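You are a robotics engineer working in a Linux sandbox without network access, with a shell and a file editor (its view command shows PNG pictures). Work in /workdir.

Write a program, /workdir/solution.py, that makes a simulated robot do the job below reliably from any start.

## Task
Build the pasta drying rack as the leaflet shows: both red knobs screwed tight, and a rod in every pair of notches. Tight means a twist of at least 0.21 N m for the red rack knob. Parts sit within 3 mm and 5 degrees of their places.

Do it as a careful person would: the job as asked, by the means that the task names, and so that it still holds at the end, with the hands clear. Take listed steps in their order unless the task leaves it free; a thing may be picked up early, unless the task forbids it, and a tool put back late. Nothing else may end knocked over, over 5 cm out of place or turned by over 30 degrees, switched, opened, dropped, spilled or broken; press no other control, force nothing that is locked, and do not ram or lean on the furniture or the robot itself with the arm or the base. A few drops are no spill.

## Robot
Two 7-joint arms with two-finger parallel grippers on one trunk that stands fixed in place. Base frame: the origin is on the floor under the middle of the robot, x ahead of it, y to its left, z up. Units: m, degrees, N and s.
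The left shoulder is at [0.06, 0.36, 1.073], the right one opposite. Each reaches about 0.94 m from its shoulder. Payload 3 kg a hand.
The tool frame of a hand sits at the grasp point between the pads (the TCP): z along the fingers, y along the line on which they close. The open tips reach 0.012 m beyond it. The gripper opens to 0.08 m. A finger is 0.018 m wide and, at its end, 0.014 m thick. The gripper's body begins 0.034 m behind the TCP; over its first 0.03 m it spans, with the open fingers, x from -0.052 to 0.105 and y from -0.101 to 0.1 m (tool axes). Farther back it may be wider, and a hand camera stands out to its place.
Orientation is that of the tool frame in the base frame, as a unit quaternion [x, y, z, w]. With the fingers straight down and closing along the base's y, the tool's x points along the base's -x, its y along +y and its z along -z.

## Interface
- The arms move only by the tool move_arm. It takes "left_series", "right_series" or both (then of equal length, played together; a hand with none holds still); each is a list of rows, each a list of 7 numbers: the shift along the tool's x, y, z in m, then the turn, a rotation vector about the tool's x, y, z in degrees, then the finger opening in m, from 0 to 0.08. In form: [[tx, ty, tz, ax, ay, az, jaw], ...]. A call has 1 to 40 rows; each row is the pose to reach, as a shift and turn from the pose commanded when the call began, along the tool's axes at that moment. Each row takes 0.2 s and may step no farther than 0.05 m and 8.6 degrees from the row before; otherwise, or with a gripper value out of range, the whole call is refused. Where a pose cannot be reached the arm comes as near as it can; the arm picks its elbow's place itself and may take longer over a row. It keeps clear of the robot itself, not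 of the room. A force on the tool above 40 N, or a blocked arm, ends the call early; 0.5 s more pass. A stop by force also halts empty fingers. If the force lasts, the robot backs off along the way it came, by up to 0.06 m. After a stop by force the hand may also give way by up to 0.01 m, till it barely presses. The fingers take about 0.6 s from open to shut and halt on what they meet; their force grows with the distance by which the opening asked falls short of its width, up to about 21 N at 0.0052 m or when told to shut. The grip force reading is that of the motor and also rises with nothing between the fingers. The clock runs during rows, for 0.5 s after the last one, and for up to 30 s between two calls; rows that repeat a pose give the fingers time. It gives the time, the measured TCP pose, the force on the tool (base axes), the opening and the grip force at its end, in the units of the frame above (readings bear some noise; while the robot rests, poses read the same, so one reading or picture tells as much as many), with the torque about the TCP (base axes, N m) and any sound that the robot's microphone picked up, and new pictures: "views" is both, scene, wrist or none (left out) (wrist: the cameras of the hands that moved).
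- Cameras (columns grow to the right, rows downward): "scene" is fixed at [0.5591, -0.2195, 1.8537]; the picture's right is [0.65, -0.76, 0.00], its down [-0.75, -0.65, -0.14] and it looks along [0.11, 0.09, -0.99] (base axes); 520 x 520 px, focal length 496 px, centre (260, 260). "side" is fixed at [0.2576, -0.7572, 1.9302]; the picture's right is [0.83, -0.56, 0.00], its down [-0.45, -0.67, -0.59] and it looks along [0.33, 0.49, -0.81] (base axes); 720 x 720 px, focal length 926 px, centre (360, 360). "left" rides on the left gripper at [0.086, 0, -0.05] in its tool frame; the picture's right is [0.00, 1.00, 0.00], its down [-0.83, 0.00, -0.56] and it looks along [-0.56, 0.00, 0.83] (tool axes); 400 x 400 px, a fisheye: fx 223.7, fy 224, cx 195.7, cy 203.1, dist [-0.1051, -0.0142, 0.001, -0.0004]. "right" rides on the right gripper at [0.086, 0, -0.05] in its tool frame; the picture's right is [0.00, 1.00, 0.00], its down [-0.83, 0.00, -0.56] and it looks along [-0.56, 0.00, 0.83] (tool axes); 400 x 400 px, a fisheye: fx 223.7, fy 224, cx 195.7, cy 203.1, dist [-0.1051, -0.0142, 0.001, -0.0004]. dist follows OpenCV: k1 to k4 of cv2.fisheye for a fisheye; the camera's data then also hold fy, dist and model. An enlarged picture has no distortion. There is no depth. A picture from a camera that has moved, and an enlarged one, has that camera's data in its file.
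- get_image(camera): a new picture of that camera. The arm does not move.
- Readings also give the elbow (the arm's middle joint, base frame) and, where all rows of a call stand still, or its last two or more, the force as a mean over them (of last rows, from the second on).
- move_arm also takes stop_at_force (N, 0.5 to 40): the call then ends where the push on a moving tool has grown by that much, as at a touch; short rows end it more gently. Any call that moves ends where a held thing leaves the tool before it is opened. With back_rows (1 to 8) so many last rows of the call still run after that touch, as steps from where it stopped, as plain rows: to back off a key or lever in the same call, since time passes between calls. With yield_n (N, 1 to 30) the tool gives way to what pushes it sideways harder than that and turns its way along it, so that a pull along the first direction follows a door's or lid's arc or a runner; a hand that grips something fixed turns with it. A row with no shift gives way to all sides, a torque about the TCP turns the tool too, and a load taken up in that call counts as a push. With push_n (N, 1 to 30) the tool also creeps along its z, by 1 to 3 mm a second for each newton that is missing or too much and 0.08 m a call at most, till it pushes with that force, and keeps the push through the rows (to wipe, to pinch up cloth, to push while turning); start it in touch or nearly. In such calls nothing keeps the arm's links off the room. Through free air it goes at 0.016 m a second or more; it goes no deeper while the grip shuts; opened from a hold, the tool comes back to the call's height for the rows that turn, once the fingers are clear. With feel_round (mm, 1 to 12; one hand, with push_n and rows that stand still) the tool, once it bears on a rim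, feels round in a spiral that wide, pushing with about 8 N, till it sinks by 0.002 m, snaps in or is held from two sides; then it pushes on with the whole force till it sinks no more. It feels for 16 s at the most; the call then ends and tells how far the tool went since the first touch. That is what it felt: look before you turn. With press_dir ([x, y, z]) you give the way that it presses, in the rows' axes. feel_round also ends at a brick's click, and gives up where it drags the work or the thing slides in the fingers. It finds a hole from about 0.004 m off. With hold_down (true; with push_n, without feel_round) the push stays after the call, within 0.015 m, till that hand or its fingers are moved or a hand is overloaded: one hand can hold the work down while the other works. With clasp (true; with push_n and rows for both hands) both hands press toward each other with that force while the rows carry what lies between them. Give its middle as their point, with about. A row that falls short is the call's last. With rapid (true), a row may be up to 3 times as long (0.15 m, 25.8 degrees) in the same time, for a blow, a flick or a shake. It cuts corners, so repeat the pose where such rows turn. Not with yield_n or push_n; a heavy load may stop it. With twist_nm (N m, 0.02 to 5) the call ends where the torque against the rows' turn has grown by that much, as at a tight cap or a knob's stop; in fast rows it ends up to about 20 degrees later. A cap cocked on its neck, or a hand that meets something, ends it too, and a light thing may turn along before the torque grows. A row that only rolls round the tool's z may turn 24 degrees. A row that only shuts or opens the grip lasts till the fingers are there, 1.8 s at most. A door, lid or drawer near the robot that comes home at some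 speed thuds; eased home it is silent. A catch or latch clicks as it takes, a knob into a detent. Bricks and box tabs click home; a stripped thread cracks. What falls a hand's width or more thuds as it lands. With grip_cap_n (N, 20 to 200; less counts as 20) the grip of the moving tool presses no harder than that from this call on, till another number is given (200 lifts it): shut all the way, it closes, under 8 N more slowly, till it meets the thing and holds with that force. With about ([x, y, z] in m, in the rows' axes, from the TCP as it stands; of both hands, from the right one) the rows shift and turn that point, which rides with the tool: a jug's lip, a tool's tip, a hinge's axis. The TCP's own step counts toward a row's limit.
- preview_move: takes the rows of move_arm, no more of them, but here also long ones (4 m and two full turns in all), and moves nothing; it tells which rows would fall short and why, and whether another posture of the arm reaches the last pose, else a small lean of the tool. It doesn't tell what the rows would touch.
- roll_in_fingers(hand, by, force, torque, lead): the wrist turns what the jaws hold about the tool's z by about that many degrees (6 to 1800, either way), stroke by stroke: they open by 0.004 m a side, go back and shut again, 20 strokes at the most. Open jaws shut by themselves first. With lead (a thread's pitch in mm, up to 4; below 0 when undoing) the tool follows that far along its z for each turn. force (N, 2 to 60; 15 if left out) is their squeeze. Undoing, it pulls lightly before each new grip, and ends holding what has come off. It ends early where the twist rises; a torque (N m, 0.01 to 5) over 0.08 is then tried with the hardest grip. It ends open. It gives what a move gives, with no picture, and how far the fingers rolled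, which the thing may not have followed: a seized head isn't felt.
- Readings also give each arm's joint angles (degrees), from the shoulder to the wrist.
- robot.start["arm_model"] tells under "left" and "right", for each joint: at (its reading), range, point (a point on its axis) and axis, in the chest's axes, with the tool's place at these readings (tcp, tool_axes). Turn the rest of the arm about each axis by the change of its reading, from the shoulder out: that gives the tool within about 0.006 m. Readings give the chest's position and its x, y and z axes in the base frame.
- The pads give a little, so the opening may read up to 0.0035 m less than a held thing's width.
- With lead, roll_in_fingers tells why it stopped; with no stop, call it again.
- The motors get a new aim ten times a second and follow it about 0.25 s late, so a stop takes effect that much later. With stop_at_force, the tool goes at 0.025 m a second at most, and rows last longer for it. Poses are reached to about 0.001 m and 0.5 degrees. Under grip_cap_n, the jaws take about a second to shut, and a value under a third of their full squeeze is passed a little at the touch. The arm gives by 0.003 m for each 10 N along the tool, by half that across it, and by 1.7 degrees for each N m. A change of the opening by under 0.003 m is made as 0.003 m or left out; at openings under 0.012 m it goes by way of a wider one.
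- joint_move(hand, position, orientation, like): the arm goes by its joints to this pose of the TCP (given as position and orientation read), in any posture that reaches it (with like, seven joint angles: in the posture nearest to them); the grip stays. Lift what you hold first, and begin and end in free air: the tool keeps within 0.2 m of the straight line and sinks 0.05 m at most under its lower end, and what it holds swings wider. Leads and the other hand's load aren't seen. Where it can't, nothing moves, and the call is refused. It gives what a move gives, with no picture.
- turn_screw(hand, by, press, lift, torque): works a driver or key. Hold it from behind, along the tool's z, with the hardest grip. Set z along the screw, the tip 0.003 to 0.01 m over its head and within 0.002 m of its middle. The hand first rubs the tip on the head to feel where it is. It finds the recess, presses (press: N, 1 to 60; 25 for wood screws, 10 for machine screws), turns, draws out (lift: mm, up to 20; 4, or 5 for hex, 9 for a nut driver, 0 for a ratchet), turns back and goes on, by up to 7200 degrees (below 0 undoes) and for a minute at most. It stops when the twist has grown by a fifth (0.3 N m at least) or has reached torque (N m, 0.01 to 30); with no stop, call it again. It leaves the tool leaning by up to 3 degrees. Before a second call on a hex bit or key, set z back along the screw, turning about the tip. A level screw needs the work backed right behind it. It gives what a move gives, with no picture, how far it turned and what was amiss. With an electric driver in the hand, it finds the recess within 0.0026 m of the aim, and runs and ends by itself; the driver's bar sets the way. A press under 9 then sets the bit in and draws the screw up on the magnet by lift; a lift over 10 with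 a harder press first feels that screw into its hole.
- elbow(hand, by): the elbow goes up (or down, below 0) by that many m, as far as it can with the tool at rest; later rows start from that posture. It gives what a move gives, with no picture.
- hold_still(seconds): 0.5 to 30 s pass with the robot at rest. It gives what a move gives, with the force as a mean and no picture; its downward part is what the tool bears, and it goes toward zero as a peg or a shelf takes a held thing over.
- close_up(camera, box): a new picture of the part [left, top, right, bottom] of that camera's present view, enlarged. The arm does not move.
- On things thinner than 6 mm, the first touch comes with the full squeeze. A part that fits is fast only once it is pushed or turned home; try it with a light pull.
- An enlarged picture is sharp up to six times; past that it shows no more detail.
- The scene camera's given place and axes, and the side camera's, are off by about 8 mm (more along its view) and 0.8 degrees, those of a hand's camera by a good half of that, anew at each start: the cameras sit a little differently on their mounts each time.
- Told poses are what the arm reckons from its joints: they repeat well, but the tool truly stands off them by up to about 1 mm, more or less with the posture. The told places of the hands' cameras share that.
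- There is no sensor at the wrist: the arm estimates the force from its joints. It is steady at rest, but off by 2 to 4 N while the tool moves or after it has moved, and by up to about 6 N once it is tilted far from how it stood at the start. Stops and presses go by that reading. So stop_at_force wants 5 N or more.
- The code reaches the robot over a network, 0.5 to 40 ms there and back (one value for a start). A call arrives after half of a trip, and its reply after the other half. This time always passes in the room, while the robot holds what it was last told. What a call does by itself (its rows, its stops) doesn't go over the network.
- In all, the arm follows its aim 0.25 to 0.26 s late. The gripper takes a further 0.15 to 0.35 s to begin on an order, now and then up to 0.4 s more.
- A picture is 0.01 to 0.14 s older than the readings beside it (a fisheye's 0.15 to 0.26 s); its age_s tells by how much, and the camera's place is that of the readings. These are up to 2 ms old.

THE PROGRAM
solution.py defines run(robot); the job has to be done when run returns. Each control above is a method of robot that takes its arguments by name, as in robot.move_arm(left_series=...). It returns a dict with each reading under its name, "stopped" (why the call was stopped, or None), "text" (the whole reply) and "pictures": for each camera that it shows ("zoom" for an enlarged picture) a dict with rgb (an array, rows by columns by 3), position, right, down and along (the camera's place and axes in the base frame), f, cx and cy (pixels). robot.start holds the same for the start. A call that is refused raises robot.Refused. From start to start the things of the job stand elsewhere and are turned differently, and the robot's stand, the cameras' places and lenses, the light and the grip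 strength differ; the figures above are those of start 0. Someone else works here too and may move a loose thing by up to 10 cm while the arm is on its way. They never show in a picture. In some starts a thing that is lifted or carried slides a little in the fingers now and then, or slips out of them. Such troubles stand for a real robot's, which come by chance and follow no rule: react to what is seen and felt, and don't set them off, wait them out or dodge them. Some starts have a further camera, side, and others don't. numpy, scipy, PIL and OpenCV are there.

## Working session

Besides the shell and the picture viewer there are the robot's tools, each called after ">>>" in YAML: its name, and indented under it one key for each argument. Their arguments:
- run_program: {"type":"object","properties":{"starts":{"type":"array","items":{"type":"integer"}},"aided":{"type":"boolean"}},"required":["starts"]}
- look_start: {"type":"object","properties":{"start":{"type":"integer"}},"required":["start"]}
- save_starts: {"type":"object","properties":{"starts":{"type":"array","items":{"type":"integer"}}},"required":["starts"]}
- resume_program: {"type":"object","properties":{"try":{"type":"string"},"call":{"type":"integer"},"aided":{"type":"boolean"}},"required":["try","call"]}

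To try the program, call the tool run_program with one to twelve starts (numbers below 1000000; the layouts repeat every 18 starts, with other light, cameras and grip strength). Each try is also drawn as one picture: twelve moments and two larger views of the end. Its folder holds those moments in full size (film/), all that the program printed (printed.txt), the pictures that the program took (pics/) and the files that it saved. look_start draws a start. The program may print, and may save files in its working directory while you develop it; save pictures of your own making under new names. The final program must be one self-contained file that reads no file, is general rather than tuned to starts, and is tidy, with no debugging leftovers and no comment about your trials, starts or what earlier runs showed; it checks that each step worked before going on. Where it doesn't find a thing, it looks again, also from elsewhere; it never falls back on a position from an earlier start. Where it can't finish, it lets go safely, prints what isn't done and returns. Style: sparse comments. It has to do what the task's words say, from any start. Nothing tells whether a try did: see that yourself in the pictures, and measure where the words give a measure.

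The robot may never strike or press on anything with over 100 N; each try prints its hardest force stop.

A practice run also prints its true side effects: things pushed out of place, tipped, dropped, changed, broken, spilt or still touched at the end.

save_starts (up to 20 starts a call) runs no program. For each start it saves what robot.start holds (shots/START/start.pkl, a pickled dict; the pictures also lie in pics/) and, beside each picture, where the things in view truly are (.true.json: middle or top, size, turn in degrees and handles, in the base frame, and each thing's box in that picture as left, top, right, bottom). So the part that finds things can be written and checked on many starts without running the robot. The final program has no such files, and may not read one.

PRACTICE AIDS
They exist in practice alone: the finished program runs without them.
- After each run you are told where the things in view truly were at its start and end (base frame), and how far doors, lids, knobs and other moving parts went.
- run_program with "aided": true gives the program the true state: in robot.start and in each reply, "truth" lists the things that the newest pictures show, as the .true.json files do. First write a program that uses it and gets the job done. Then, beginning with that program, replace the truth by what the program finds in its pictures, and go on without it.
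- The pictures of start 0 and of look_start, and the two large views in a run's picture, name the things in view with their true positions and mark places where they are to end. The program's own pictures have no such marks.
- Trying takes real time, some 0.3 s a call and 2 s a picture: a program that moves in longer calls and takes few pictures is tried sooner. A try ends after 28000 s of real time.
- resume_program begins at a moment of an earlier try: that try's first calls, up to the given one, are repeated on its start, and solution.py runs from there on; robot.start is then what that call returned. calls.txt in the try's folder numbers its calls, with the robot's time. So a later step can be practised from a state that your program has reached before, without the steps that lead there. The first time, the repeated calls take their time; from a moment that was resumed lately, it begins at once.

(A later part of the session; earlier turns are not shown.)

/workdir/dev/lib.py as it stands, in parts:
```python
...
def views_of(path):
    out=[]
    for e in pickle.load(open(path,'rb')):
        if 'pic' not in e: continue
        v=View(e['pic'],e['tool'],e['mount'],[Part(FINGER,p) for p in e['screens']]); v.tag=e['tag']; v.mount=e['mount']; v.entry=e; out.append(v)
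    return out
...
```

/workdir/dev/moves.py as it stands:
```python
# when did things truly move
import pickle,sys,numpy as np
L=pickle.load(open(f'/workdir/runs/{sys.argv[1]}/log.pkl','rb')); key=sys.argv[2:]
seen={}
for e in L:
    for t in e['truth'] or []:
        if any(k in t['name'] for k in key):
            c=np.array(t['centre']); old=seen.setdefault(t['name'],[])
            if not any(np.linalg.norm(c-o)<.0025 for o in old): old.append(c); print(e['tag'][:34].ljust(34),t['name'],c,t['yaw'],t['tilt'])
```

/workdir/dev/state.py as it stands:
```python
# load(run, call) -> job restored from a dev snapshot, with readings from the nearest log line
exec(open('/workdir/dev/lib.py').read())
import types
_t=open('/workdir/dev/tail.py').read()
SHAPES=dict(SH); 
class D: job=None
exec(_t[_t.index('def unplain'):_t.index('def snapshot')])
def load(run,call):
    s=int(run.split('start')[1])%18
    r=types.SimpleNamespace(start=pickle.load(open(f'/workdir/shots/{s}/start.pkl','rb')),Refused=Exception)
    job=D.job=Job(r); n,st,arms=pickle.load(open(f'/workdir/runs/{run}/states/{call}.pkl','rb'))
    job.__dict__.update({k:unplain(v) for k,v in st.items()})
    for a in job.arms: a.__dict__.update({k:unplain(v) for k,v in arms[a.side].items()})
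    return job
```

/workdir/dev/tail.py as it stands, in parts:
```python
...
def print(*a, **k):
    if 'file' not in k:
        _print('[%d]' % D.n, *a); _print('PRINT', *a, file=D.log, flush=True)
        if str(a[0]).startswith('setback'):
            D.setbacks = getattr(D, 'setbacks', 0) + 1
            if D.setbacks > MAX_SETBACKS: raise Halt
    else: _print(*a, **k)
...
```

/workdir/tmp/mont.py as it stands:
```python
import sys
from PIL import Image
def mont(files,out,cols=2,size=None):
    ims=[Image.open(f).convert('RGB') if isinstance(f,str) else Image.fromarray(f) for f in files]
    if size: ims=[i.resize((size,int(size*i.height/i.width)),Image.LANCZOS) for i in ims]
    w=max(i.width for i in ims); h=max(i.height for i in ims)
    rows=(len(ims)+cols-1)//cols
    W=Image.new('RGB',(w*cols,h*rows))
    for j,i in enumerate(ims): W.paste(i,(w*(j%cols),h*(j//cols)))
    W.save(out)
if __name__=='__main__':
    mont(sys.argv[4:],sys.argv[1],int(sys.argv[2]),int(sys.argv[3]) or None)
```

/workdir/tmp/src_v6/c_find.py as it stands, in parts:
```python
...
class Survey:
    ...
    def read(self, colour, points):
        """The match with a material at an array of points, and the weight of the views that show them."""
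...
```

```bash
cd /workdir; grep -n "^== [msr]\|PRINT\|THING upr" runs/042_start24/log.txt | sed -n '18,48p' | cut -c1-130; python dev/moves.py 042_start24 upright | tail -12 | cut -c1-120; cat dev/lg.sh; cat dev/sh.py | head -20
```

```text
778:== review call 305 real 476 []
1155:   THING upright [0.8536 0.374  0.8443] yaw-1.5 tilt0.2
1156:   THING upright [0.6767 0.2639 0.7518] yaw-75.0 tilt89.8
1170:== mount call 402 real 652 ['place0']
1187:PRINT setback: STRESS drop upright row 2 at [0.82 0.32 0.98]
1191:== review call 417 real 669 []
1727:   THING upright [0.6768 0.2637 0.7514] yaw141.8 tilt89.9
1741:== mount call 537 real 905 ['place0']
1742:== set_aside call 537 real 905 ['upright[0.6768 0.2637 0.7514]']
1785:== mount call 560 real 944 ['place0']
1836:== mount call 601 real 1015 ['place1']
1838:PRINT setback: a upright was not found
1842:== review call 603 real 1017 []
2140:   THING upright [0.6498 0.0198 0.851 ] yaw51.0 tilt0.0
2153:   THING upright [0.8712 0.2529 0.7569] yaw101.2 tilt94.5
2155:== mount call 675 real 1143 ['place1']
2156:== set_aside call 675 real 1143 ['upright[0.8712 0.2529 0.7569]']
2157:== slide call 675 real 1143 ['upright[0.8712 0.2529 0.7569]']
2167:PRINT setback: the fingers missed the upright
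2171:== review call 683 real 1153 []
2531:   THING upright [0.6497 0.0199 0.851 ] yaw50.9 tilt0.0
2544:   THING upright [0.8713 0.254  0.7565] yaw108.8 tilt94.8
2546:== mount call 774 real 1301 ['place1']
2547:== set_aside call 774 real 1301 ['upright[0.8713 0.254  0.7565]']
2548:== slide call 774 real 1301 ['upright[0.8713 0.254  0.7565]']
2558:PRINT setback: the fingers missed the upright
2562:== review call 782 real 1314 []
2920:   THING upright [0.6502 0.0192 0.851 ] yaw51.0 tilt0.0
2933:   THING upright [0.8703 0.2545 0.7574] yaw99.9 tilt94.9
2935:== mount call 858 real 1440 ['place1']
2936:== set_aside call 858 real 1440 ['upright[0.8703 0.2545 0.7574]']
0/6 sweep<review                   pasta rack upright [0.784 0.373 0.843] -90.0 0
76/309 sweep<review                pasta rack upright [0.676 0.264 0.751] -53.0 90
107/421 sweep<review               pasta rack upright [0.873 0.249 0.768] 87.0 87
146/547 put_down<set_aside<fill    pasta rack upright [0.672 0.748 0.783] -53.0 90
147/557 view_of<examine<follow<set pasta rack upright [0.672 0.749 0.751] -53.0 90
150/573 carry<set_upright<fill     pasta rack upright [0.667 0.06  0.892] -47.0 0
151/576 set_upright<fill           pasta rack upright [0.667 0.059 0.876] -47.0 0
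153/590 confirm<clamp<tow          pasta rack upright [0.668 0.06  0.85 ] -48.0 0
154/601 view_of<measure_base<tow   pasta rack upright [0.871 0.252 0.757] -93.0 95
154/601 view_of<measure_base<tow   pasta rack upright [0.65 0.02 0.85] -39.0 0
263/971 sweep<review               pasta rack upright [0.871 0.256 0.757] -94.0 95
361/1300 sweep<review              pasta rack upright [0.87  0.259 0.757] -94.0 95
#!/bin/sh
# lg.sh run_start from_call [to_call]
f=$(ls -d /workdir/runs/$1* | head -1)/log.txt
awk -v a=$2 -v b=${3:-99999} '/^[0-9]+ /{n=$1} n+0>=a && n+0<=b' $f | grep -v " hold .*rest<[^t]\| LOOK \|FIT .* find \|FIT .* find_slab \|FIT .* examine \|   >> stopped" | sed 's/: the force on the tool changed by as much as was asked.*/ touch/; s/stop_at_force/saf/; s/<review//; s/travel</tr</; s/<screw<set_knob//; s/, /,/g; s/ move / /; s/; the commanded pose.*//' | cut -c1-${W:-200}
exec(open('/workdir/dev/lib.py').read())
run=glob.glob('/workdir/runs/%s_*'%sys.argv[1])[0] if '_' not in sys.argv[1] else '/workdir/runs/'+sys.argv[1]
V=views_of(run+'/log.pkl'); sel=eval(sys.argv[2]); size=int(sys.argv[3]) if len(sys.argv)>3 else 500; mode=sys.argv[4] if len(sys.argv)>4 else 'best'
ims=[]
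for i in sel:
    v=V[i]; F=v.entry.get('fits',[]); best={}
    for k,(n,p0,p,b) in enumerate(F):
        key=n if mode=='best' else k
        if key not in best or b>best[key][0]: best[key]=(b,Part(SH[n],p))
    im=overlay(v,[p for b,p in best.values() if b>.3] if mode!='none' else [],size/v.rgb.shape[1])
    cv2.putText(im,str(v.tag)[:40],(4,16),0,.5,(255,255,255),1); ims.append(im)
mont(ims,'/workdir/tmp/a.png',min(len(ims),max(2,1600//size)),size)
```

```bash
cd /workdir; W=190 sh dev/lg.sh 042_start24 675 682 | grep -v THING; grep -n "LOOK" runs/042_start24/log.txt | awk -F'[: ]' '$2>417 && $2<540 {printf "%s/%s ",$4,$2}'; sed -n 1191,1727p runs/042_start24/log.txt | grep "FIT upright" | awk '$5>0.45' | cut -c1-200 | head -30; python dev/sh.py 042_start24 "[107,108,177]" 500 best
```

```text
   table 0.7407
== advance call 675 real 1142 []
== mount call 675 real 1143 ['place1']
== set_aside call 675 real 1143 ['upright[0.8712 0.2529 0.7569]']
== slide call 675 real 1143 ['upright[0.8712 0.2529 0.7569]']
676 t1197 L 5 tr<slide<fill  [0.8686 0.2517 0.8572] yaw-152.9 sl16 F [-0.9,-1.2,-0.8] T [0.15,-0.2,0.11] gap 0.036 0.0 q 6 58 4 62 -18 46 -133
   FIT upright [177] confirm 0.81 mid [0.8717 0.2526 0.7571] yaw102.6 tilt94.5 moved [ 0.4 -0.3  0.2 -0.   0.1  0.1] err [ 0.7  0.6 -0.7] true yaw -93.0 tilt 95
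679 t1199 L 1 grip<slide<fill  [0.8685 0.2513 0.8572] yaw-153.1 sl16 F [-0.8,-0.8,-0.6] T [0.11,-0.24,0.1] gap 0.0 28.8 q 6 58 4 62 -18 46 -133
680 t1200 L 3 slide<fill  [0.8765 0.2558 0.7941] yaw-153.1 sl16 F [-1.8,-0.6,-0.4] T [0.14,-0.35,0.07] gap 0.0 28.6 q 6 68 4 54 -18 45 -134
681 t1202 L 5 lower<slide<fill {'saf': 6} [0.8768 0.2555 0.7832] yaw-153.0 sl16 F [-1.6,0.5,2.7] T [0.05,-0.29,0.01] gap 0.0 28.3 q 6 69 4 53 -18 45 -134
== SETBACK in slide the fingers missed the upright
== SETBACK in advance the fingers missed the upright
PRINT setback: the fingers missed the upright
== let_go call 681 real 1150 []
682 t1203 L 1 grip<let_go  [0.8766 0.2544 0.7835] yaw-153.0 sl16 F [-1.3,-2.1,1.7] T [0.15,-0.27,-0.03] gap 0.0147 0.0 q 6 69 4 53 -18 45 -134
107/421 108/424 109/427 110/431 111/434 112/437 113/440 114/443 115/446 116/449 117/452 118/455 119/458 120/462 121/465 122/468 123/471 124/474 125/477 126/480 127/483 128/486 129/489 130/492 131/495 132/498 133/501 134/505 135/508 136/511 137/514 138/517 139/520 140/523 141/527 142/530 143/533 144/537    FIT upright [114, 115] sight 0.17 mid [0.6708 0.0588 0.8482] yaw42.8 tilt0.9 moved [ 3.7 -0.9 -2.7 -0.9  0.  -0. ] err [  -5.2 -205.2   96.4] true yaw -53.0 tilt 90
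   FIT upright [114, 115] sight 0.23 mid [0.8011 0.1792 0.853 ] yaw43.1 tilt0.5 moved [ 2.1 -3.   2.1 -0.4  0.4  0.2] err [-71.9 -69.8  84.2] true yaw 87.0 tilt 87
   FIT upright [112, 113, 114] find 0.72 mid [0.6761 0.2634 0.7521] yaw-63.5 tilt89.9 moved [-0.5 -0.4  0.4  0.1 -0.   0.1] err [ 0.1 -0.6  0.4] true yaw -53.0 tilt 90
   FIT upright [112, 113, 114] find 0.33 mid [0.7834 0.3704 0.8445] yaw0.3 tilt0.3 moved [-0.3 -2.5  0.1  0.1 -0.2 -0.1] err [-89.6 121.4  75.8] true yaw 87.0 tilt 87
   FIT upright [112, 113, 114] find 0.29 mid [0.8549 0.3733 0.8445] yaw0.6 tilt0.2 moved [ 1.2 -0.1  0.1 -0.   0.2  0.2] err [-18.1 124.3  75.7] true yaw 87.0 tilt 87
   FIT upright [112, 113, 114] find 0.39 mid [0.7574 0.4941 0.8445] yaw-179.5 tilt0.4 moved [ 4.5  1.4  0.  -0.   0.4  0.1] err [ 81.4 230.1  92.7] true yaw -53.0 tilt 90
   FIT upright [112, 113, 114] find 0.44 mid [0.6768 0.5016 0.8443] yaw-179.8 tilt0.2 moved [-6.   9.4 -0.1 -0.1 -0.  -0.2] err [  0.8 237.6  92.6] true yaw -53.0 tilt 90
   FIT upright [112, 113, 114] find 0.41 mid [0.7864 0.3582 0.848 ] yaw0.5 tilt9.4 moved [ 2.6  2.   5.2 -1.7  1.   0.1] err [-86.6 109.2  79.3] true yaw 87.0 tilt 87
   FIT upright [112, 113, 114] find 0.40 mid [0.7959 0.3699 0.8464] yaw0.5 tilt7.8 moved [ 0.2  8.8  3.6 -7.3 -0.1  0.5] err [-77.1 120.9  77.7] true yaw 87.0 tilt 87
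   FIT upright [112, 113, 114] find 0.43 mid [0.7999 0.3686 0.8473] yaw-0.2 tilt10.7 moved [-0.5 -4.5  4.5  1.7 -0.4 -0.9] err [-73.1 119.6  78.6] true yaw 87.0 tilt 87
   FIT upright [112, 113, 114] find 0.39 mid [0.795  0.3841 0.8419] yaw-0.4 tilt11.1 moved [-0.4 -0.7 -0.9 -0.6 -0.6 -0.2] err [-78.  135.1  73.2] true yaw 87.0 tilt 87
   FIT upright [112, 113, 114] find 0.35 mid [0.7923 0.3929 0.8374] yaw-0.3 tilt13.2 moved [ 8.7  3.2 -5.4 -1.3  5.  -0.7] err [-80.7 143.9  68.6] true yaw 87.0 tilt 87
   FIT upright [112, 113, 114] find 0.32 mid [0.7732 0.3802 0.8373] yaw1.1 tilt6.1 moved [ 1.5 -4.5 -5.5  3.4  3.5  0.6] err [ 97.2 116.2  85.6] true yaw -53.0 tilt 90
   FIT upright [112, 113, 114] find 0.48 mid [0.7619 0.3701 0.8471] yaw0.3 tilt13.0 moved [-5.1 -2.7  4.3  0.6 -2.   0. ] err [ 85.9 106.1  95.4] true yaw -53.0 tilt 90
   FIT upright [112, 113, 114] find 0.42 mid [0.7673 0.361  0.8444] yaw-0.6 tilt11.7 moved [-4.7  0.   1.6 -0.3 -1.2 -0.5] err [91.3 97.  92.6] true yaw -53.0 tilt 90
   FIT upright [112, 113, 114] find 0.29 mid [0.8601 0.3547 0.8524] yaw0.3 tilt11.7 moved [ 6.3 -2.   9.6 -0.5 -5.3 -0.2] err [-12.9 105.7  83.6] true yaw 87.0 tilt 87
   FIT upright [112, 113, 114] find 0.28 mid [0.8753 0.3624 0.8443] yaw0.9 tilt7.3 moved [ 9.7  0.7  1.4 -2.  -3.3  0.1] err [  2.3 113.4  75.5] true yaw 87.0 tilt 87
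   FIT upright [112, 113, 114] find 0.23 mid [0.8694 0.375  0.8404] yaw0.1 tilt11.2 moved [-1.   1.5 -2.5 -1.2  0.1 -0.1] err [ -3.6 126.   71.6] true yaw 87.0 tilt 87
   FIT upright [112, 113, 114] find 0.22 mid [0.8679 0.3854 0.848 ] yaw-0.1 tilt11.0 moved [ 2.5  0.1  5.1  0.8  0.7 -0.1] err [ -5.1 136.4  79.2] true yaw 87.0 tilt 87
   FIT upright [112, 113, 114] find 0.29 mid [0.8495 0.3888 0.8338] yaw1.0 tilt10.7 moved [-4.1 -1.4 -9.   1.7 -5.2  0.7] err [-23.5 139.8  65.1] true yaw 87.0 tilt 87
   FIT upright [112, 113, 114] find 0.41 mid [0.8439 0.3802 0.8352] yaw0.8 tilt11.5 moved [ 2.1 -5.  -7.7  1.  -1.5  0. ] err [-29.1 131.2  66.4] true yaw 87.0 tilt 87
   FIT upright [112, 113, 114] find 0.46 mid [0.8404 0.3696 0.8458] yaw1.1 tilt10.1 moved [ 3.5 -3.6  3.   1.5  1.   1. ] err [-32.6 120.6  77. ] true yaw 87.0 tilt 87
   FIT upright [112, 113, 114] find 0.36 mid [0.8409 0.3532 0.8448] yaw-0.2 tilt16.5 moved [-1.  -8.2  2.   5.7 -1.7  0.8] err [-32.1 104.2  76.1] true yaw 87.0 tilt 87
   FIT upright [112, 113, 114] find 0.39 mid [0.6956 0.3704 0.8558] yaw-0.2 tilt0.2 moved [-2.4  6.4 -0.1 -0.1 -0.1 -0.2] err [ 19.6 106.4 104.1] true yaw -53.0 tilt 90
   FIT upright [112, 113, 114] find 0.32 mid [0.6963 0.368  0.8559] yaw30.0 tilt0.1 moved [-1.7  4.  -0.  -0.1 -0.1  0. ] err [ 20.3 104.  104.2] true yaw -53.0 tilt 90
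   FIT upright [112, 113, 114] find 0.31 mid [0.7004 0.3653 0.856 ] yaw60.0 tilt0.1 moved [ 2.4  1.3  0.  -0.   0.1 -0. ] err [ 24.4 101.3 104.2] true yaw -53.0 tilt 90
   FIT upright [112, 113, 114] find 0.39 mid [ 0.7583 -0.522   0.84  ] yaw0.0 tilt0.2 moved [-5.7  4.   0.  -0.1 -0.2  0. ] err [-114.7 -771.    71.2] true yaw 87.0 tilt 87
   FIT upright [112, 113, 114] find 0.36 mid [ 0.758  -0.5193  0.8399] yaw30.3 tilt0.2 moved [-6.   6.7 -0.  -0.1 -0.2  0.3] err [-115.  -768.3   71.2] true yaw 87.0 tilt 87
   FIT upright [112, 113, 114] find 0.46 mid [ 0.7573 -0.5188  0.84  ] yaw60.2 tilt0.3 moved [-6.7  7.2  0.  -0.2 -0.1  0.2] err [-115.7 -767.8   71.2] true yaw 87.0 tilt 87
   FIT upright [112, 113, 114] find 0.38 mid [ 0.7151 -0.5862  0.8399] yaw0.2 tilt0.3 moved [-6.9  3.8 -0.  -0.1 -0.3  0.2] err [-157.9 -835.2   71.2] true yaw 87.0 tilt 87
```

View /workdir/tmp/a.png

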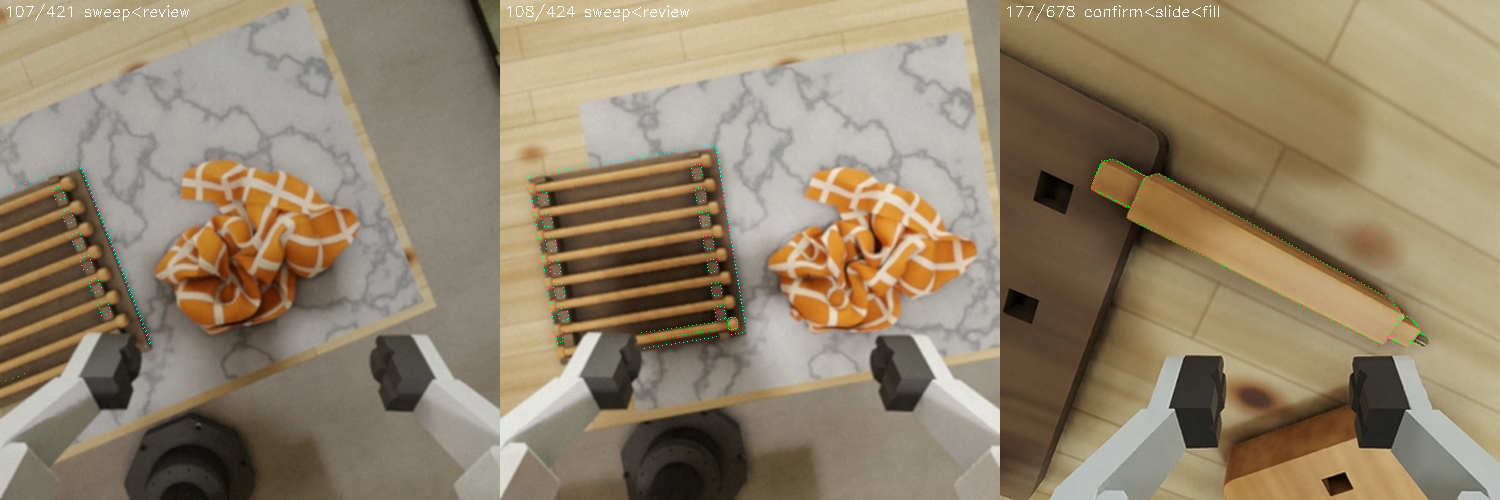

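```bash
cd /workdir; python dev/top.py 042_start24 "[417,603]" >/dev/null; cp tmp/a.png tmp/b.png; cat dev/top.py
```

```text
exec(open('/workdir/dev/state.py').read())
run=sys.argv[1]
ims=[]
for c in eval(sys.argv[2]):
    im=topview(load(run,c))[60:410,130:900].copy(); cv2.putText(im,str(c),(5,20),0,.7,(0,0,0),2); ims.append(im)
if len(ims)%2: ims.append(ims[-1]*0)
cv2.imwrite('tmp/a.png',cv2.cvtColor(np.vstack([np.hstack(ims[i:i+2]) for i in range(0,len(ims),2)]),cv2.COLOR_RGB2BGR))
```

```bash
cd /workdir; grep -n "^== [msrt]\|PRINT\|THING upr" runs/042_start31/log.txt | sed -n '10,44p' | cut -c1-130; python dev/moves.py 042_start31 upright | tail -12 | cut -c1-120;  python dev/moves.py 042_start32 "rack base" | cut -c1-120; grep "^== [msrt]\|PRINT" runs/042_start32/log.txt | sed -n '1,90p' | cut -c4-75 | sed 's/real [0-9]*//' | tr '\n' ';'
```

```text
449:== set_aside call 150 real 281 ['knob[0.6525 0.6339 0.7545]']
477:== mount call 170 real 315 ['place1']
490:PRINT setback: STRESS drop upright row 10 at [0.71 0.13 0.96]
494:== review call 181 real 329 []
956:PRINT setback: no view of the upright
960:== review call 260 real 490 []
1346:   THING upright [0.8548 0.3705 0.8444] yaw1.0 tilt0.1
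1360:== mount call 328 real 638 ['place1']
1376:PRINT setback: STRESS drop upright row 12 at [0.71 0.13 0.96]
1380:== review call 342 real 657 []
1867:   THING upright [0.6897 0.1239 0.8608] yaw61.6 tilt9.7
1869:== mount call 438 real 840 ['place1']
1911:== tow call 466 real 890 []
1933:== mount call 482 real 937 ['place0']
1935:PRINT setback: a upright was not found
1939:== review call 484 real 939 []
2360:   THING upright [0.6147 0.0356 0.8506] yaw-158.4 tilt0.0
2374:== mount call 551 real 1084 ['place0']
2376:PRINT setback: a upright was not found
2380:== review call 553 real 1086 []
2790:PRINT setback: no view of the upright
2794:== review call 618 real 1217 []
3245:   THING upright [0.6155 0.0354 0.8509] yaw-158.4 tilt0.0
3259:== mount call 688 real 1362 ['place0']
3261:PRINT setback: a upright was not found
3265:== review call 690 real 1365 []
3630:PRINT setback: no view of the upright
3634:== review call 754 real 1483 []
4000:PRINT setback: no view of the upright
4004:== review call 813 real 1585 []
4320:PRINT setback: no view of the upright
4324:== review call 872 real 1694 []
4639:PRINT setback: no view of the upright
4643:== review call 932 real 1801 []
4767:PRINT setback: no view of the upright
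0/6 sweep<review                   pasta rack upright [0.855 0.37  0.843] -90.0 0
0/6 sweep<review                   pasta rack upright [0.785 0.37  0.843] -90.0 0
42/185 sweep<review                pasta rack upright [0.698 0.141 0.861] -120.0 7
88/346 sweep<review                pasta rack upright [0.713 0.139 0.87 ] -119.0 5
88/346 sweep<review                pasta rack upright [0.689 0.124 0.86 ] -119.0 9
119/451 carry<set_upright<fill     pasta rack upright [0.823 0.086 0.781] -126.0 90
119/451 carry<set_upright<fill     pasta rack upright [0.704 0.127 0.889] 152.0 1
120/457 set_upright<fill           pasta rack upright [0.703 0.129 0.876] 152.0 0
122/469 confirm<clamp<tow          pasta rack upright [0.703 0.129 0.85 ] 152.0 0
123/482 view_of<measure_base<tow   pasta rack upright [0.728 0.095 0.781] -80.0 90
123/482 view_of<measure_base<tow   pasta rack upright [0.615 0.036 0.85 ] -156.0 0
0/6 sweep<review                   pasta rack base [ 0.783 -0.031  0.755] 157.0 0
24/110 view_of<measure_base<tow    pasta rack base [ 0.704 -0.021  0.755] -125.0 0
170/721 carry<set_rod<fill         pasta rack base [0.76  0.068 0.755] -82.0 0
171/724 carry<set_rod<fill         pasta rack base [0.766 0.072 0.755] -79.0 0
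review call 2  [];mount call 67  ['place1'];tow call 93  [];mount call 110  ['place0'];NT setback: STRESS drop upright row 8 at [0.76 0.05 0.96];review call 123  [];mount call 181  ['place0'];set_aside call 181  ['upright[0.8319 0.1968 0.7681]'];mount call 205  ['place0'];NT setback: stopped in row 4 (left hand): the held thing left the tool; ;review call 215  [];mount call 276  ['place0'];NT setback: stopped in row 9 (left hand): the held thing left the tool; ;review call 287  [];tip call 345  ['rail[0.7562 0.3998 0.7538]'];set_aside call 345  ['rail[0.7562 0.3998 0.7538]'];mount call 345  ['place0'];set_aside call 345  ['rail[0.7562 0.3998 0.7538]'];set_aside call 345  ['upright[0.7014 0.4309 0.7526]'];slide call 345  ['upright[0.7014 0.4309 0.7526]'];tip call 359  ['rail[0.7562 0.3998 0.7538]'];set_aside call 359  ['rail[0.7562 0.3998 0.7538]'];NT setback: STRESS drop rail row 5 at [0.7  0.56 0.81];review call 373  [];mount call 426  ['place0'];NT setback: STRESS drop upright row 12 at [0.7  0.26 0.95];review call 438  [];mount call 499  ['place0'];mount call 527  ['place2'];NT setback: STRESS drop rail row 3 at [0.52 0.43 0.81];review call 538  [];mount call 588  ['place2'];mount call 613  ['place3'];mount call 639  ['place4'];mount call 662  ['place5'];square call 681  ['place2'];square call 693  ['place3'];mount call 705  ['place13'];NT setback: the rail is not where it was;review call 726  [];tow call 761  [];mount call 761  ['place13'];set_aside call 761  ['rod[ 0.6946 -0.3681  0.7614]'];NT setback: STRESS drop rod row 10 at [ 0.67 -0.19  0.83];review call 775  [];tow call 816  [];mount call 816  ['place13'];set_aside call 816  ['rod[ 0.8163 -0.3669  0.7614]'];tow call 840  [];mount call 840  ['place13'];tow call 862  [];mount call 862  ['place12'];NT setback: STRESS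 drop rod row 6 at [ 0.81 -0.16  1.01];review call 875  [];tow call 924  [];mount call 924  ['place12'];NT setback: stopped in row 4 (right hand): the held thing left the tool;;review call 939  [];tow call 980  [];mount call 980  ['place12'];tow call 1007  [];mount call 1007  ['place11'];NT setback: STRESS drop rod row 2 at [ 0.72 -0.4   0.98];review call 1021  [];tow call 1056  [];mount call 1056  ['place11'];tow call 1083  [];mount call 1083  ['place10'];tow call 1108  [];mount call 1108  ['place9'];NT setback: the rail is not where it was;review call 1132  [];tow call 1175  [];mount call 1175  ['place9'];tow call 1202  [];mount call 1202  ['place8'];NT setback: the rail is not where it was;review call 1227  [];tow call 1299  [];mount call 1299  ['place5'];NT setback: a knob was not found;
```

```bash
cd /workdir; W=215 sh dev/lg.sh 042_start32 700 725 | grep -v THING | cut -c1-215; python dev/sh.py 042_start31 "[46,47,48,124+4,124+5]" 500 none
```

```text
700 t1205 L 2 square {'saf': 12} [ 0.5953 -0.0543  0.9386] yaw-34.9 sl0 F [-0.6,-2.3,-1.8] T [0.07,0.07,-0.12] gap 0.0255 39.9 q 31 30 6 96 -4 54 5
701 t1206 L 1 grip<square  [ 0.5952 -0.0543  0.9385] yaw-34.9 sl0 F [-0.5,-2.2,-1.8] T [0.07,0.06,-0.12] gap 0.0364 0.0 q 31 30 6 96 -4 54 5
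702 t1207 L 4 square  [ 0.5956 -0.0553  0.9785] yaw-34.9 sl0 F [0.4,-1.9,-3.3] T [0.14,0.12,-0.15] gap 0.0364 0.1 q 31 27 7 94 -4 58 5
703 t1212 L 19 tr<rack_view<square  [ 0.6654 -0.0414  1.1155] yaw-149.8 sl34 F [-2.5,-2.2,-3.2] T [0.15,-0.44,-0.12] gap 0.0799 0.1 q 30 25 13 82 -41 66 -93
   FIT base [167] rack_view 0.87 mid [ 0.704  -0.021   0.7553] yaw-125.1 tilt0.0 moved [ 1.  -0.1  0.   0.  -0.  -0. ] err [-0.   0.   0.3] true yaw -125.0 tilt 0
   FIT rail [167] sight 0.85 mid [ 0.6521 -0.0949  0.9292] yaw-34.5 tilt0.1 moved [-0.1 -0.3 -0.  -0.   0.1  0.6] err [-0.9 -0.9  0.2] true yaw 56.0 tilt 0
== advance call 705 real 1267 []
== mount call 705 real 1267 ['place13']
706 t1217 L 17 tr<rack_view<measure_rails<fill  [0.6325 0.6202 1.0934] yaw-60.1 sl0 F [0.7,-2.9,-0.8] T [0.25,0.04,-0.16] gap 0.0799 0.0 q -11 13 -14 97 3 69 -87
707 t1222 R 24 tr<rack_view<measure_rails<fill  [ 0.669  -0.0424  1.1176] yaw210.0 sl34 F [1.7,-1.3,-1.2] T [-0.01,0.04,0.19] gap 0.0799 0.0 q 21 8 6 113 1 24 -183
   FIT base [168] rack_view 0.92 mid [ 0.7039 -0.0207  0.7553] yaw-125.1 tilt0.0 moved [-0.1  0.3  0.   0.  -0.  -0. ] err [-0.1  0.3  0.3] true yaw -125.0 tilt 0
   FIT rail [168] sight 0.82 mid [0.7561 0.0538 0.9293] yaw-35.5 tilt0.1 moved [ 0.4  0.9  0.1  0.  -0.  -0.4] err [1.1 0.8 0.3] true yaw -125.0 tilt 0
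   FIT rail [168] sight 0.90 mid [ 0.6524 -0.0938  0.9293] yaw-34.3 tilt0.1 moved [ 0.3  0.5  0.  -0.   0.1  0.8] err [-0.6  0.2  0.3] true yaw 56.0 tilt 0
710 t1228 R 20 tr<clamp<take<fill  [ 0.667  -0.3999  0.8365] yaw90.6 sl0 F [0.9,0.6,-0.8] T [-0.29,0.24,0.13] gap 0.0146 0.0 q 14 31 -18 113 16 37 -105
   FIT rod [169] confirm 0.95 mid [ 0.6653 -0.3687  0.7606] yaw90.4 tilt89.7 moved [ 0.1 -0.5  0.2 -0.   0.  -0.1] err [1.3 0.3 0.6] true yaw -179.0 tilt 90
713 t1230 R 4 settle<clamp<take<fill  [ 0.6653 -0.3993  0.7935] yaw90.3 sl0 F [1.1,-0.4,-2.4] T [-0.07,0.2,0.04] gap 0.0146 0.1 q 14 36 -17 113 19 33 -107
714 t1231 R 2 settle<clamp<take<fill  [ 0.6658 -0.3981  0.7934] yaw90.4 sl0 F [1.0,-0.3,-2.6] T [-0.13,0.18,0.02] gap 0.0146 0.0 q 14 36 -17 113 19 33 -107
715 t1232 R 2 settle<clamp<take<fill  [ 0.6655 -0.3988  0.7934] yaw89.8 sl0 F [1.0,-0.2,-1.5] T [0.0,0.22,0.07] gap 0.0146 0.0 q 14 36 -17 113 19 33 -106
716 t1234 R 6 clamp<take<fill {'saf': 10} [ 0.6658 -0.3991  0.7658] yaw90.3 sl0 F [0.6,0.3,-0.6] T [-0.14,0.19,0.14] gap 0.0146 0.1 q 12 40 -15 112 20 30 -107
717 t1235 R 1 grip<clamp<take<fill  [ 0.6659 -0.399   0.7656] yaw90.8 sl0 F [0.2,0.4,-0.8] T [-0.31,0.14,0.13] gap 0.0088 40.1 q 12 40 -15 112 20 30 -108
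718 t1236 R 4 take<fill  [ 0.6654 -0.3991  0.8009] yaw90.9 sl0 F [1.6,0.2,-2.2] T [-0.08,0.2,0.12] gap 0.0088 39.8 q 13 35 -17 113 18 33 -106
719 t1240 R 14 tr<carry<set_rod<fill  [ 0.7784 -0.1093  0.9656] yaw53.4 sl0 F [0.5,-4.4,-0.4] T [-0.22,-0.1,-0.44] gap 0.0088 40.2 q 31 47 -19 64 15 70 -40
   FIT rod [170] check_load 0.87 mid [ 0.7961 -0.0857  0.9572] yaw52.0 tilt96.6 moved [-1.   0.3  0.3  0.1  6.5  1.4] err [0.1 1.3 7.2] true yaw 169.0 tilt 81
722 t1242 R 2 tr<carry<set_rod<fill  [ 0.7758 -0.1065  0.9641] yaw56.6 sl7 F [1.4,-4.6,-1.6] T [-0.13,0.0,-0.38] gap 0.0088 39.9 q 30 42 -17 73 18 60 -46
   FIT rod [171] check_load 0.91 mid [ 0.7936 -0.0813  0.9546] yaw55.0 tilt93.5 moved [-0.  -0.4  2.4  0.1  3.8  0.2] err [0.6 0.7 3.6] true yaw 166.0 tilt 85
   FIT rod [171,172] check_load 0.91 mid [ 0.7937 -0.0813  0.9543] yaw55.0 tilt93.6 moved [-0.  -0.1  0.2  0.   0.1  0. ] err [0.7 0.7 3.3] true yaw 166.0 tilt 85
   FIT rail [171,172] check_target 0.28 mid [ 0.6536 -0.0923  0.9283] yaw-34.4 tilt0.1 moved [ 1.1  1.4 -0.9 -0.  -0.1 -0.1] err [-118.4  -91.3   -1.7] true yaw 107.0 tilt 7
== SETBACK in mount the rail is not where it was
== SETBACK in advance the rail is not where it was
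PRINT setback: the rail is not where it was
== let_go call 725 real 1299 []
```

```bash
cd /workdir; cp tmp/a.png tmp/b.png; python - <<'E'
exec(open('/workdir/dev/lib.py').read())
V=views_of('/workdir/runs/042_start32/log.pkl')
for i in (168,169,170,171,172,173,174,180):
    print(i,V[i].tag[:30],[(t['name'][-7:],t['centre'],t['yaw'],t['tilt']) for t in V[i].entry['truth'] if 'base' in t['name'] or 'rail' in t['name']])
E
sed -n '/^71[89] /,+2p' runs/042_start32/log.txt | cut -c1-200 | grep ">>"; python dev/sh.py 042_start32 "[168,170,171]" 500 none
```

```text
168 168/709 rack_view<measure_rail [('ck base', [0.704, -0.021, 0.755], -125.0, 0), ('ed rail', [0.653, -0.094, 0.929], 56.0, 0), ('ed rail', [0.755, 0.053, 0.929], -125.0, 0)]
169 169/712 confirm<clamp<take<fil [('ck base', [0.704, -0.021, 0.755], -125.0, 0), ('ed rail', [0.653, -0.094, 0.929], 56.0, 0), ('ed rail', [0.755, 0.053, 0.929], -125.0, 0)]
170 170/721 carry<set_rod<fill [('ck base', [0.76, 0.068, 0.755], -82.0, 0), ('ed rail', [0.767, -0.005, 0.93], 105.0, 6), ('ed rail', [0.748, 0.157, 0.929], -83.0, 0)]
171 171/724 carry<set_rod<fill [('ck base', [0.766, 0.072, 0.755], -79.0, 0), ('ed rail', [0.772, -0.001, 0.93], 107.0, 7), ('ed rail', [0.748, 0.16, 0.929], -80.0, 0)]
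172 172/725 set_rod<fill [('ck base', [0.766, 0.072, 0.755], -79.0, 0), ('ed rail', [0.772, -0.001, 0.93], 107.0, 7), ('ed rail', [0.748, 0.16, 0.929], -80.0, 0)]
173 173/729 sweep<review [('ck base', [0.766, 0.072, 0.755], -79.0, 0), ('ed rail', [0.783, -0.016, 0.929], 103.0, 0), ('ed rail', [0.748, 0.16, 0.929], -80.0, 0)]
174 174/732 sweep<review [('ck base', [0.766, 0.072, 0.755], -79.0, 0), ('ed rail', [0.783, -0.016, 0.929], 103.0, 0), ('ed rail', [0.748, 0.16, 0.929], -80.0, 0)]
180 180/751 rack_view<inspect_rack [('ck base', [0.766, 0.072, 0.755], -79.0, 0), ('ed rail', [0.783, -0.016, 0.929], 103.0, 0), ('ed rail', [0.748, 0.16, 0.929], -80.0, 0)]
```

```bash
cd /workdir; sed -n 940,956p runs/042_start31/log.txt | grep -v FIT | cut -c1-150 | tail -4; sed -n 494,956p runs/042_start31/log.txt | grep "FIT upright.*examine" | cut -c1-170 | awk 'NR%3==0' | head -20; grep -n "LOOK" runs/042_start31/log.txt | awk -F'[: ]' '$2>484 && $2<520 {printf "%s/%s ",$4,$2}'; python dev/sh.py 042_start31 "[127,128,131,132,45,46]" 500 none
```

```text
== SETBACK in review no view of the upright
PRINT setback: no view of the upright
   FIT upright [53] examine 0.32 mid [ 0.7371 -0.5059  0.8401] yaw1.1 tilt2.1 moved [ 0.5  1.6  0.1  2.1 -0.3  0.6] err [  39.1 -646.9  -21.7] true yaw -120.0 tilt 7
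   FIT upright [64] examine 0.35 mid [0.787  0.3711 0.8421] yaw0.0 tilt1.8 moved [-1.9 -4.4  0.2  2.2 -0.8 -0.1] err [-68.    1.1  -1.7] true yaw -90.0 tilt 0
124/488 125/491 126/494 127/498 128/501 129/504 130/507 131/510 132/513 133/516 134/519 
```

View /workdir/tmp/a.png

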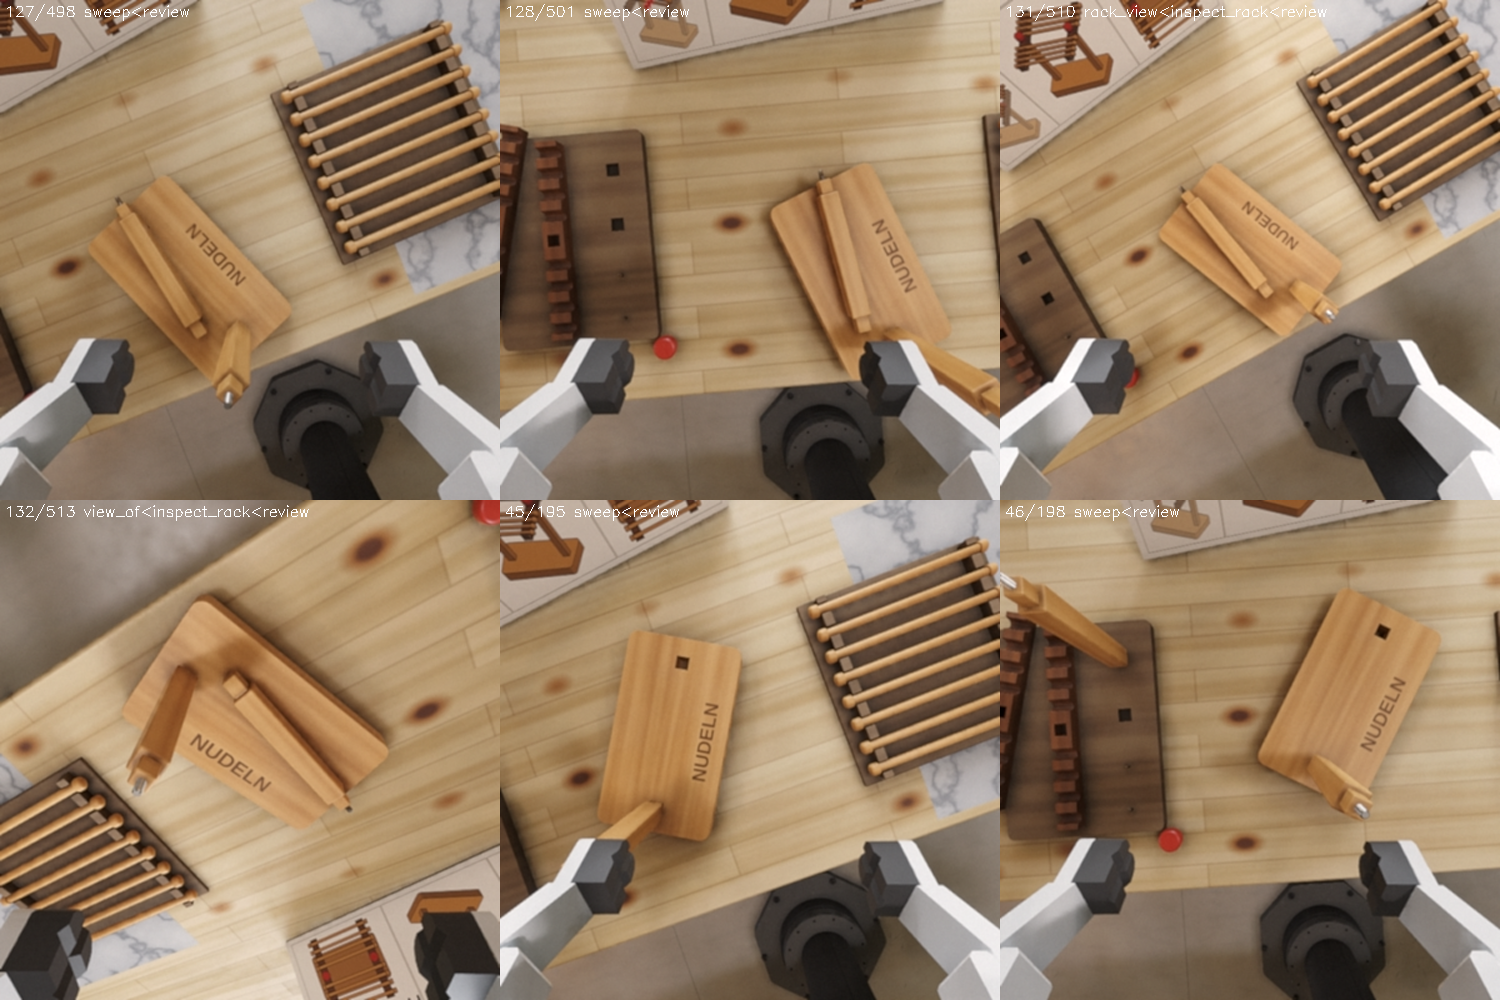

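```bash
cd /workdir; (timeout 570 python dev/rv.py 042_start24 042_start35 > tmp/r1.txt 2>&1 & timeout 570 python dev/rv.py 042_start31 042_start32 > tmp/r2.txt 2>&1; wait); cat tmp/r1.txt tmp/r2.txt | sed 's/board.*tray \[[^]]*\] -\?[0-9]*//; s/042_start//; s/kno~[0-9]* //g' | cut -c1-260
```

```text
24 2 11s  rod~1 rod~2 rod~1 rod~2 rod~1 rai~1 rai~1 | missing {} off []
24 142 8s  filled[] strays0 rod~2 rai~1 rai~0 | missing {} off ['rod5']
24 219 9s  filled[] strays0 rod~1 rai~1 rai~1 | missing {} off ['rod5']
24 305 15s  filled[] strays0 upr~1 rod~1 rod~4 rod!337@0.76,-0.58 rod~1 rai~1 rai~1 rod~5 | missing {} off ['rod5', 'rod5']
24 417 22s  filled[] strays0 upr~1 upr!24@0.88,0.27 rod~2 rod~4 rod~1 rod~2 rod~1 rod~2 rod~1 rai~1 rai~1 upr~0 | missing {} off ['rod4']
24 603 13s  filled[0] strays0 upr~6 rod~1 rai~1 rai~0 | missing {} off ['upr6']
24 683 8s  filled[0] strays0 upr~1 rod~4 rod~1 rod~1 rod~1 rai~1 rai~1 | missing {} off ['rod4']
24 782 7s  filled[0] strays0 upr~1 rod~1 rod~1 rai~0 rai~1 | missing {} off []
24 866 19s  filled[0] strays0 upr~0 rod~2 rod~1 rai~1 rai~1 rod!338@0.76,-0.58 rod~5 rod~3 rod~6 | missing {} off ['rod4', 'rod5', 'rod6']
24 967 9s  filled[0] strays0 upr~1 rod~1 rai~0 rai~1 | missing {} off []
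24 1039 14s  filled[0] strays0 upr~0 rod~4 rod~1 rod~1 rod~2 rai~0 rai~1 rod~8 rod~6 | missing {} off ['rod5', 'rod8', 'rod6']
24 1134 11s  filled[0] strays0 upr~5 rai~0 rai~1 | missing {} off ['upr5']
24 1212 7s  filled[0] strays0 upr~1 rod~2 rod~4 rod~3 rod~2 rai~1 rai~1 | missing {} off ['rod5', 'rod4']
24 1296 7s  filled[0] strays0 upr~1 rod~1 rod~5 rod~1 rod~1 rod~2 rai~1 rai~1 | missing {} off ['rod5']
35 2 13s  rai~0 rai~1 | missing {} off []
35 83 12s  filled[] strays0 rai~1 rai~0 | missing {} off ['upr157']
35 137 22s  filled[] strays0 upr~1 upr!88@0.73,0.32 rai~1 rai~0 upr~11 | missing {} off ['upr11']
35 207 20s  filled[] strays0 upr~12 upr!745@0.73,-0.53 rai~0 rai~0 upr~2 | missing {} off ['upr12']
35 338 12s  filled[1] strays0 upr~1 rai~0 rai~1 | missing {} off []
35 463 23s  filled[0, 1] strays0 rai~1 rai!1046@0.68,-0.60 rai!984@0.69,-0.54 rai!999@0.75,-0.56 | missing {'rail': 1} off []
35 554 21s  filled[0, 1, 2] strays0 rai!575@0.68,-0.60 rai!532@0.72,-0.56 rai!513@0.69,-0.55 | missing {'rail': 1} off []
35 610 20s  filled[0, 1, 2] strays0 rai!564@0.67,-0.60 rai!488@0.70,-0.52 rai!537@0.75,-0.56 | missing {'rail': 1} off []
35 646 18s  filled[0, 1, 2] strays0 rai!544@0.69,-0.57 rai!586@0.67,-0.62 rai!563@0.71,-0.60 | missing {'rail': 1} off []
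35 690 19s  filled[0, 1, 2] strays0 rai!569@0.68,-0.60 rai!570@0.68,-0.60 rai!569@0.68,-0.60 | missing {'rail': 1} off []
35 726 17s  filled[0, 1, 2] strays0 rai!577@0.68,-0.61 rai!560@0.71,-0.59 rai!575@0.73,-0.61 | missing {'rail': 1} off []
35 770 22s  filled[0, 1, 2] strays0 rai!568@0.68,-0.60 rai!536@0.70,-0.57 rai!561@0.66,-0.59 | missing {'rail': 1} off []
35 813 19s  filled[0, 1, 2] strays0 rai!536@0.68,-0.57 rai!590@0.68,-0.62 rai!558@0.71,-0.59 | missing {'rail': 1} off []
35 856 21s  filled[0, 1, 2] strays0 rai!547@0.71,-0.57 rai!586@0.68,-0.62 rai!582@0.68,-0.61 | missing {'rail': 1} off []
31 2 13s  rai~0 rai~0 | missing {} off []
31 78 10s  filled[] strays0 rai~1 rai~1 | missing {} off []
31 181 38s  filled[] strays0 upr~1 upr!722@0.72,-0.58 rai~0 rai~0 upr!646@0.74,-0.50 upr!269@1.03,0.17 upr!199@0.69,0.49 | missing {'upright': 1} off []
31 260 36s  filled[] strays0 upr!733@0.71,-0.59 rai~0 rai~0 upr!191@0.68,0.44 upr!153@0.75,0.48 upr!194@0.66,0.35 | missing {'upright': 1} off []
31 342 36s  filled[] strays0 upr!742@0.70,-0.62 upr!552@0.68,-0.43 rai~0 rai~0 upr~8 upr!242@0.80,0.37 upr!218@0.67,0.35 upr!746@0.70,-0.62 | missing {'upright': 1} off ['upr8']
31 484 39s  filled[1] strays0 upr!545@0.74,-0.50 rai~1 rai~0 upr!627@0.72,-0.58 upr!546@0.74,-0.49 upr!394@0.69,0.48 | missing {'upright': 1} off []
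31 553 40s  filled[1] strays0 upr!306@0.84,0.37 rai~1 rai~0 upr!522@0.68,-0.48 upr!287@1.00,0.15 upr!402@0.75,0.49 | missing {'upright': 1} off []
31 618 34s  filled[1] strays0 upr!625@0.71,-0.58 rai~0 rai~0 upr!264@0.66,0.34 upr!283@0.79,0.36 upr!320@0.85,0.39 | missing {'upright': 1} off []
31 690 40s  filled[1] strays0 upr!581@0.76,-0.53 rai~1 rai~1 upr!286@0.67,0.36 upr!595@0.75,-0.54 upr!395@0.70,0.48 | missing {'upright': 1} off []
31 754 33s  filled[1] strays0 upr!600@0.76,-0.55 rai~0 rai~0 upr!350@0.66,0.43 upr!42@0.71,0.13 upr!300@0.84,0.37 | missing {'upright': 1} off []
31 813 42s  filled[1] strays0 upr!551@0.74,-0.50 rai~0 rai~1 upr!623@0.71,-0.58 upr!595@0.75,-0.54 upr!561@0.74,-0.51 | missing {'upright': 1} off []
31 872 40s  filled[1] strays0 upr!636@0.71,-0.59 rai~0 rai~1 upr!658@0.71,-0.61 upr!512@0.69,-0.47 upr!633@0.71,-0.59 | missing {'upright': 1} off []
31 932 33s  filled[1] strays0 upr!605@0.76,-0.55 rai~1 rai~1 upr!287@1.01,0.12 upr!304@0.84,0.37 upr!25@0.73,0.07 | missing {'upright': 1} off []
31 961 24s  filled[1] strays0 upr!539@0.73,-0.49 rai~0 rai~0 upr!310@0.85,0.37 upr!355@0.68,0.44 upr!399@0.71,0.49 | missing {'upright': 1} off []
32 2 8s  rai~1 rai~1 | missing {} off []
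32 123 8s  filled[1] strays0 upr~2 rai~1 rai~1 | missing {} off []
32 215 8s  filled[1] strays0 upr~12 rai~1 rai~1 | missing {} off ['upr12']
32 287 16s  filled[] strays1 upr~12 upr!263@0.81,0.21 rai~1 rai~1 upr~7 | missing {} off ['upr12', 'upr7']
32 373 5s  filled[1] strays0 upr~1 rai~1 rai~1 | missing {} off []
32 438 10s  filled[1] strays0 upr~19 rai~1 rai~1 | missing {} off ['upr19']
32 538 5s  filled[0, 1] strays0 rai~1 rai~1 | missing {} off []
32 726 9s  filled[0, 1, 2, 3, 4, 5] strays0 rod~4 | missing {} off ['rod4']
32 775 12s  filled[0, 1, 2, 3, 4] strays0 rod~6 rod~5 | missing {'knob': 1} off ['rod6', 'rod5']
32 875 10s  filled[0, 1, 2, 3, 4, 5, 13] strays0 rod~9 rod!232@0.70,0.06 rod~4 | missing {} off ['rod9']
32 939 10s  filled[0, 1, 2, 3, 4, 5, 13] strays0 rod~9 rod~3 | missing {} off ['rod9']
```

```bash
cd /workdir; sed -n 140,190p src/c_find.py; git status 2>/dev/null | head -1; grep -n "leaning = 5" src/f_look.py
```

```text
                clarity = (np.nan_to_num(within - beyond).clip(-0.3, 0.3)
                           - 2 * np.nan_to_num(farther - beyond - 0.05).clip(0, 0.3)).mean(axis=1)
                lines.append((clarity.max(), offsets[clarity.argmax() + 2], *outward))
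            clarity, offset, *outward = max(lines)
            if clarity > 0.06:
                inside = np.minimum(inside, offset - (GRID - middle) @ outward)
        return np.float32(inside)

    def ground(self, parts, brink):
        """For each cell, how far it lies within the part of the table that is bare but for these parts."""
        bare = np.uint8(self.plan("table", self.table) > 0.5)
        for part in parts:
            cells = np.vstack([(part.corners[:, :2] - GRID[0, 0])[:, ::-1] / CELL + way for way in ring(7, 0, 8)[:, :2]])
            cv2.fillConvexPoly(bare, cv2.convexHull(np.int32(cells)), 1)
        bare = cv2.morphologyEx(cv2.medianBlur(bare, 5), cv2.MORPH_CLOSE, np.ones((21, 21)), borderValue=0)
        return np.minimum(cv2.distanceTransform(np.pad(bare, 1), cv2.DIST_L2, 5)[1:-1, 1:-1] * CELL, brink)


def table_height(views):
    """The height at which neighbouring wide views agree best."""
    textures = []
    for view in views:
        grey = np.log(np.float32(view.rgb).mean(axis=2) + 12)
        detail = cv2.GaussianBlur(grey, (0, 0), 2) - cv2.GaussianBlur(grey, (0, 0), 8)
        textures.append(detail.clip(-0.04, 0.04) * (uncovered(view, ()) > 0))

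    def agreement(z):
        points = np.dstack([GRID[::3, ::3], np.full(GRID[::3, ::3].shape[:2], z)])
        seen = [sample(texture, view.project(points)) for view, texture in zip(views, textures)]
        pairs = [(a[a * b != 0], b[a * b != 0]) for a, b in itertools.pairwise(seen)]
        return sum(a @ b / (np.linalg.norm(a) * np.linalg.norm(b) + 1e-9) for a, b in pairs)

    return max(views[0].eye[2] - np.arange(0.24, 0.56, 0.004), key=agreement)


def red_middle(view, point):
    """Where the red patch nearest to a point lies, at that point's height."""
    red, green, _ = np.moveaxis(np.log(cv2.GaussianBlur(np.float32(view.rgb), (0, 0), 1.5) + 6), 2, 0)
    _, _, sizes, middles = cv2.connectedComponentsWithStats(np.uint8(red - green > 0.85))
    least = (0.012 * view.f / np.linalg.norm(point - view.eye)) ** 2
    middles = middles[1:][sizes[1:, cv2.CC_STAT_AREA] > least]
    if not len(middles):
        return point
    middle = middles[np.linalg.norm(middles - view.project(point), axis=1).argmin()]
    ray = view.camera[:3, :3] @ np.r_[middle - view.centre, view.f]
    return view.eye + ray * (point[2] - view.eye[2]) / ray[2]


171:            leaning = 5 < group[0].tilt < 45
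```

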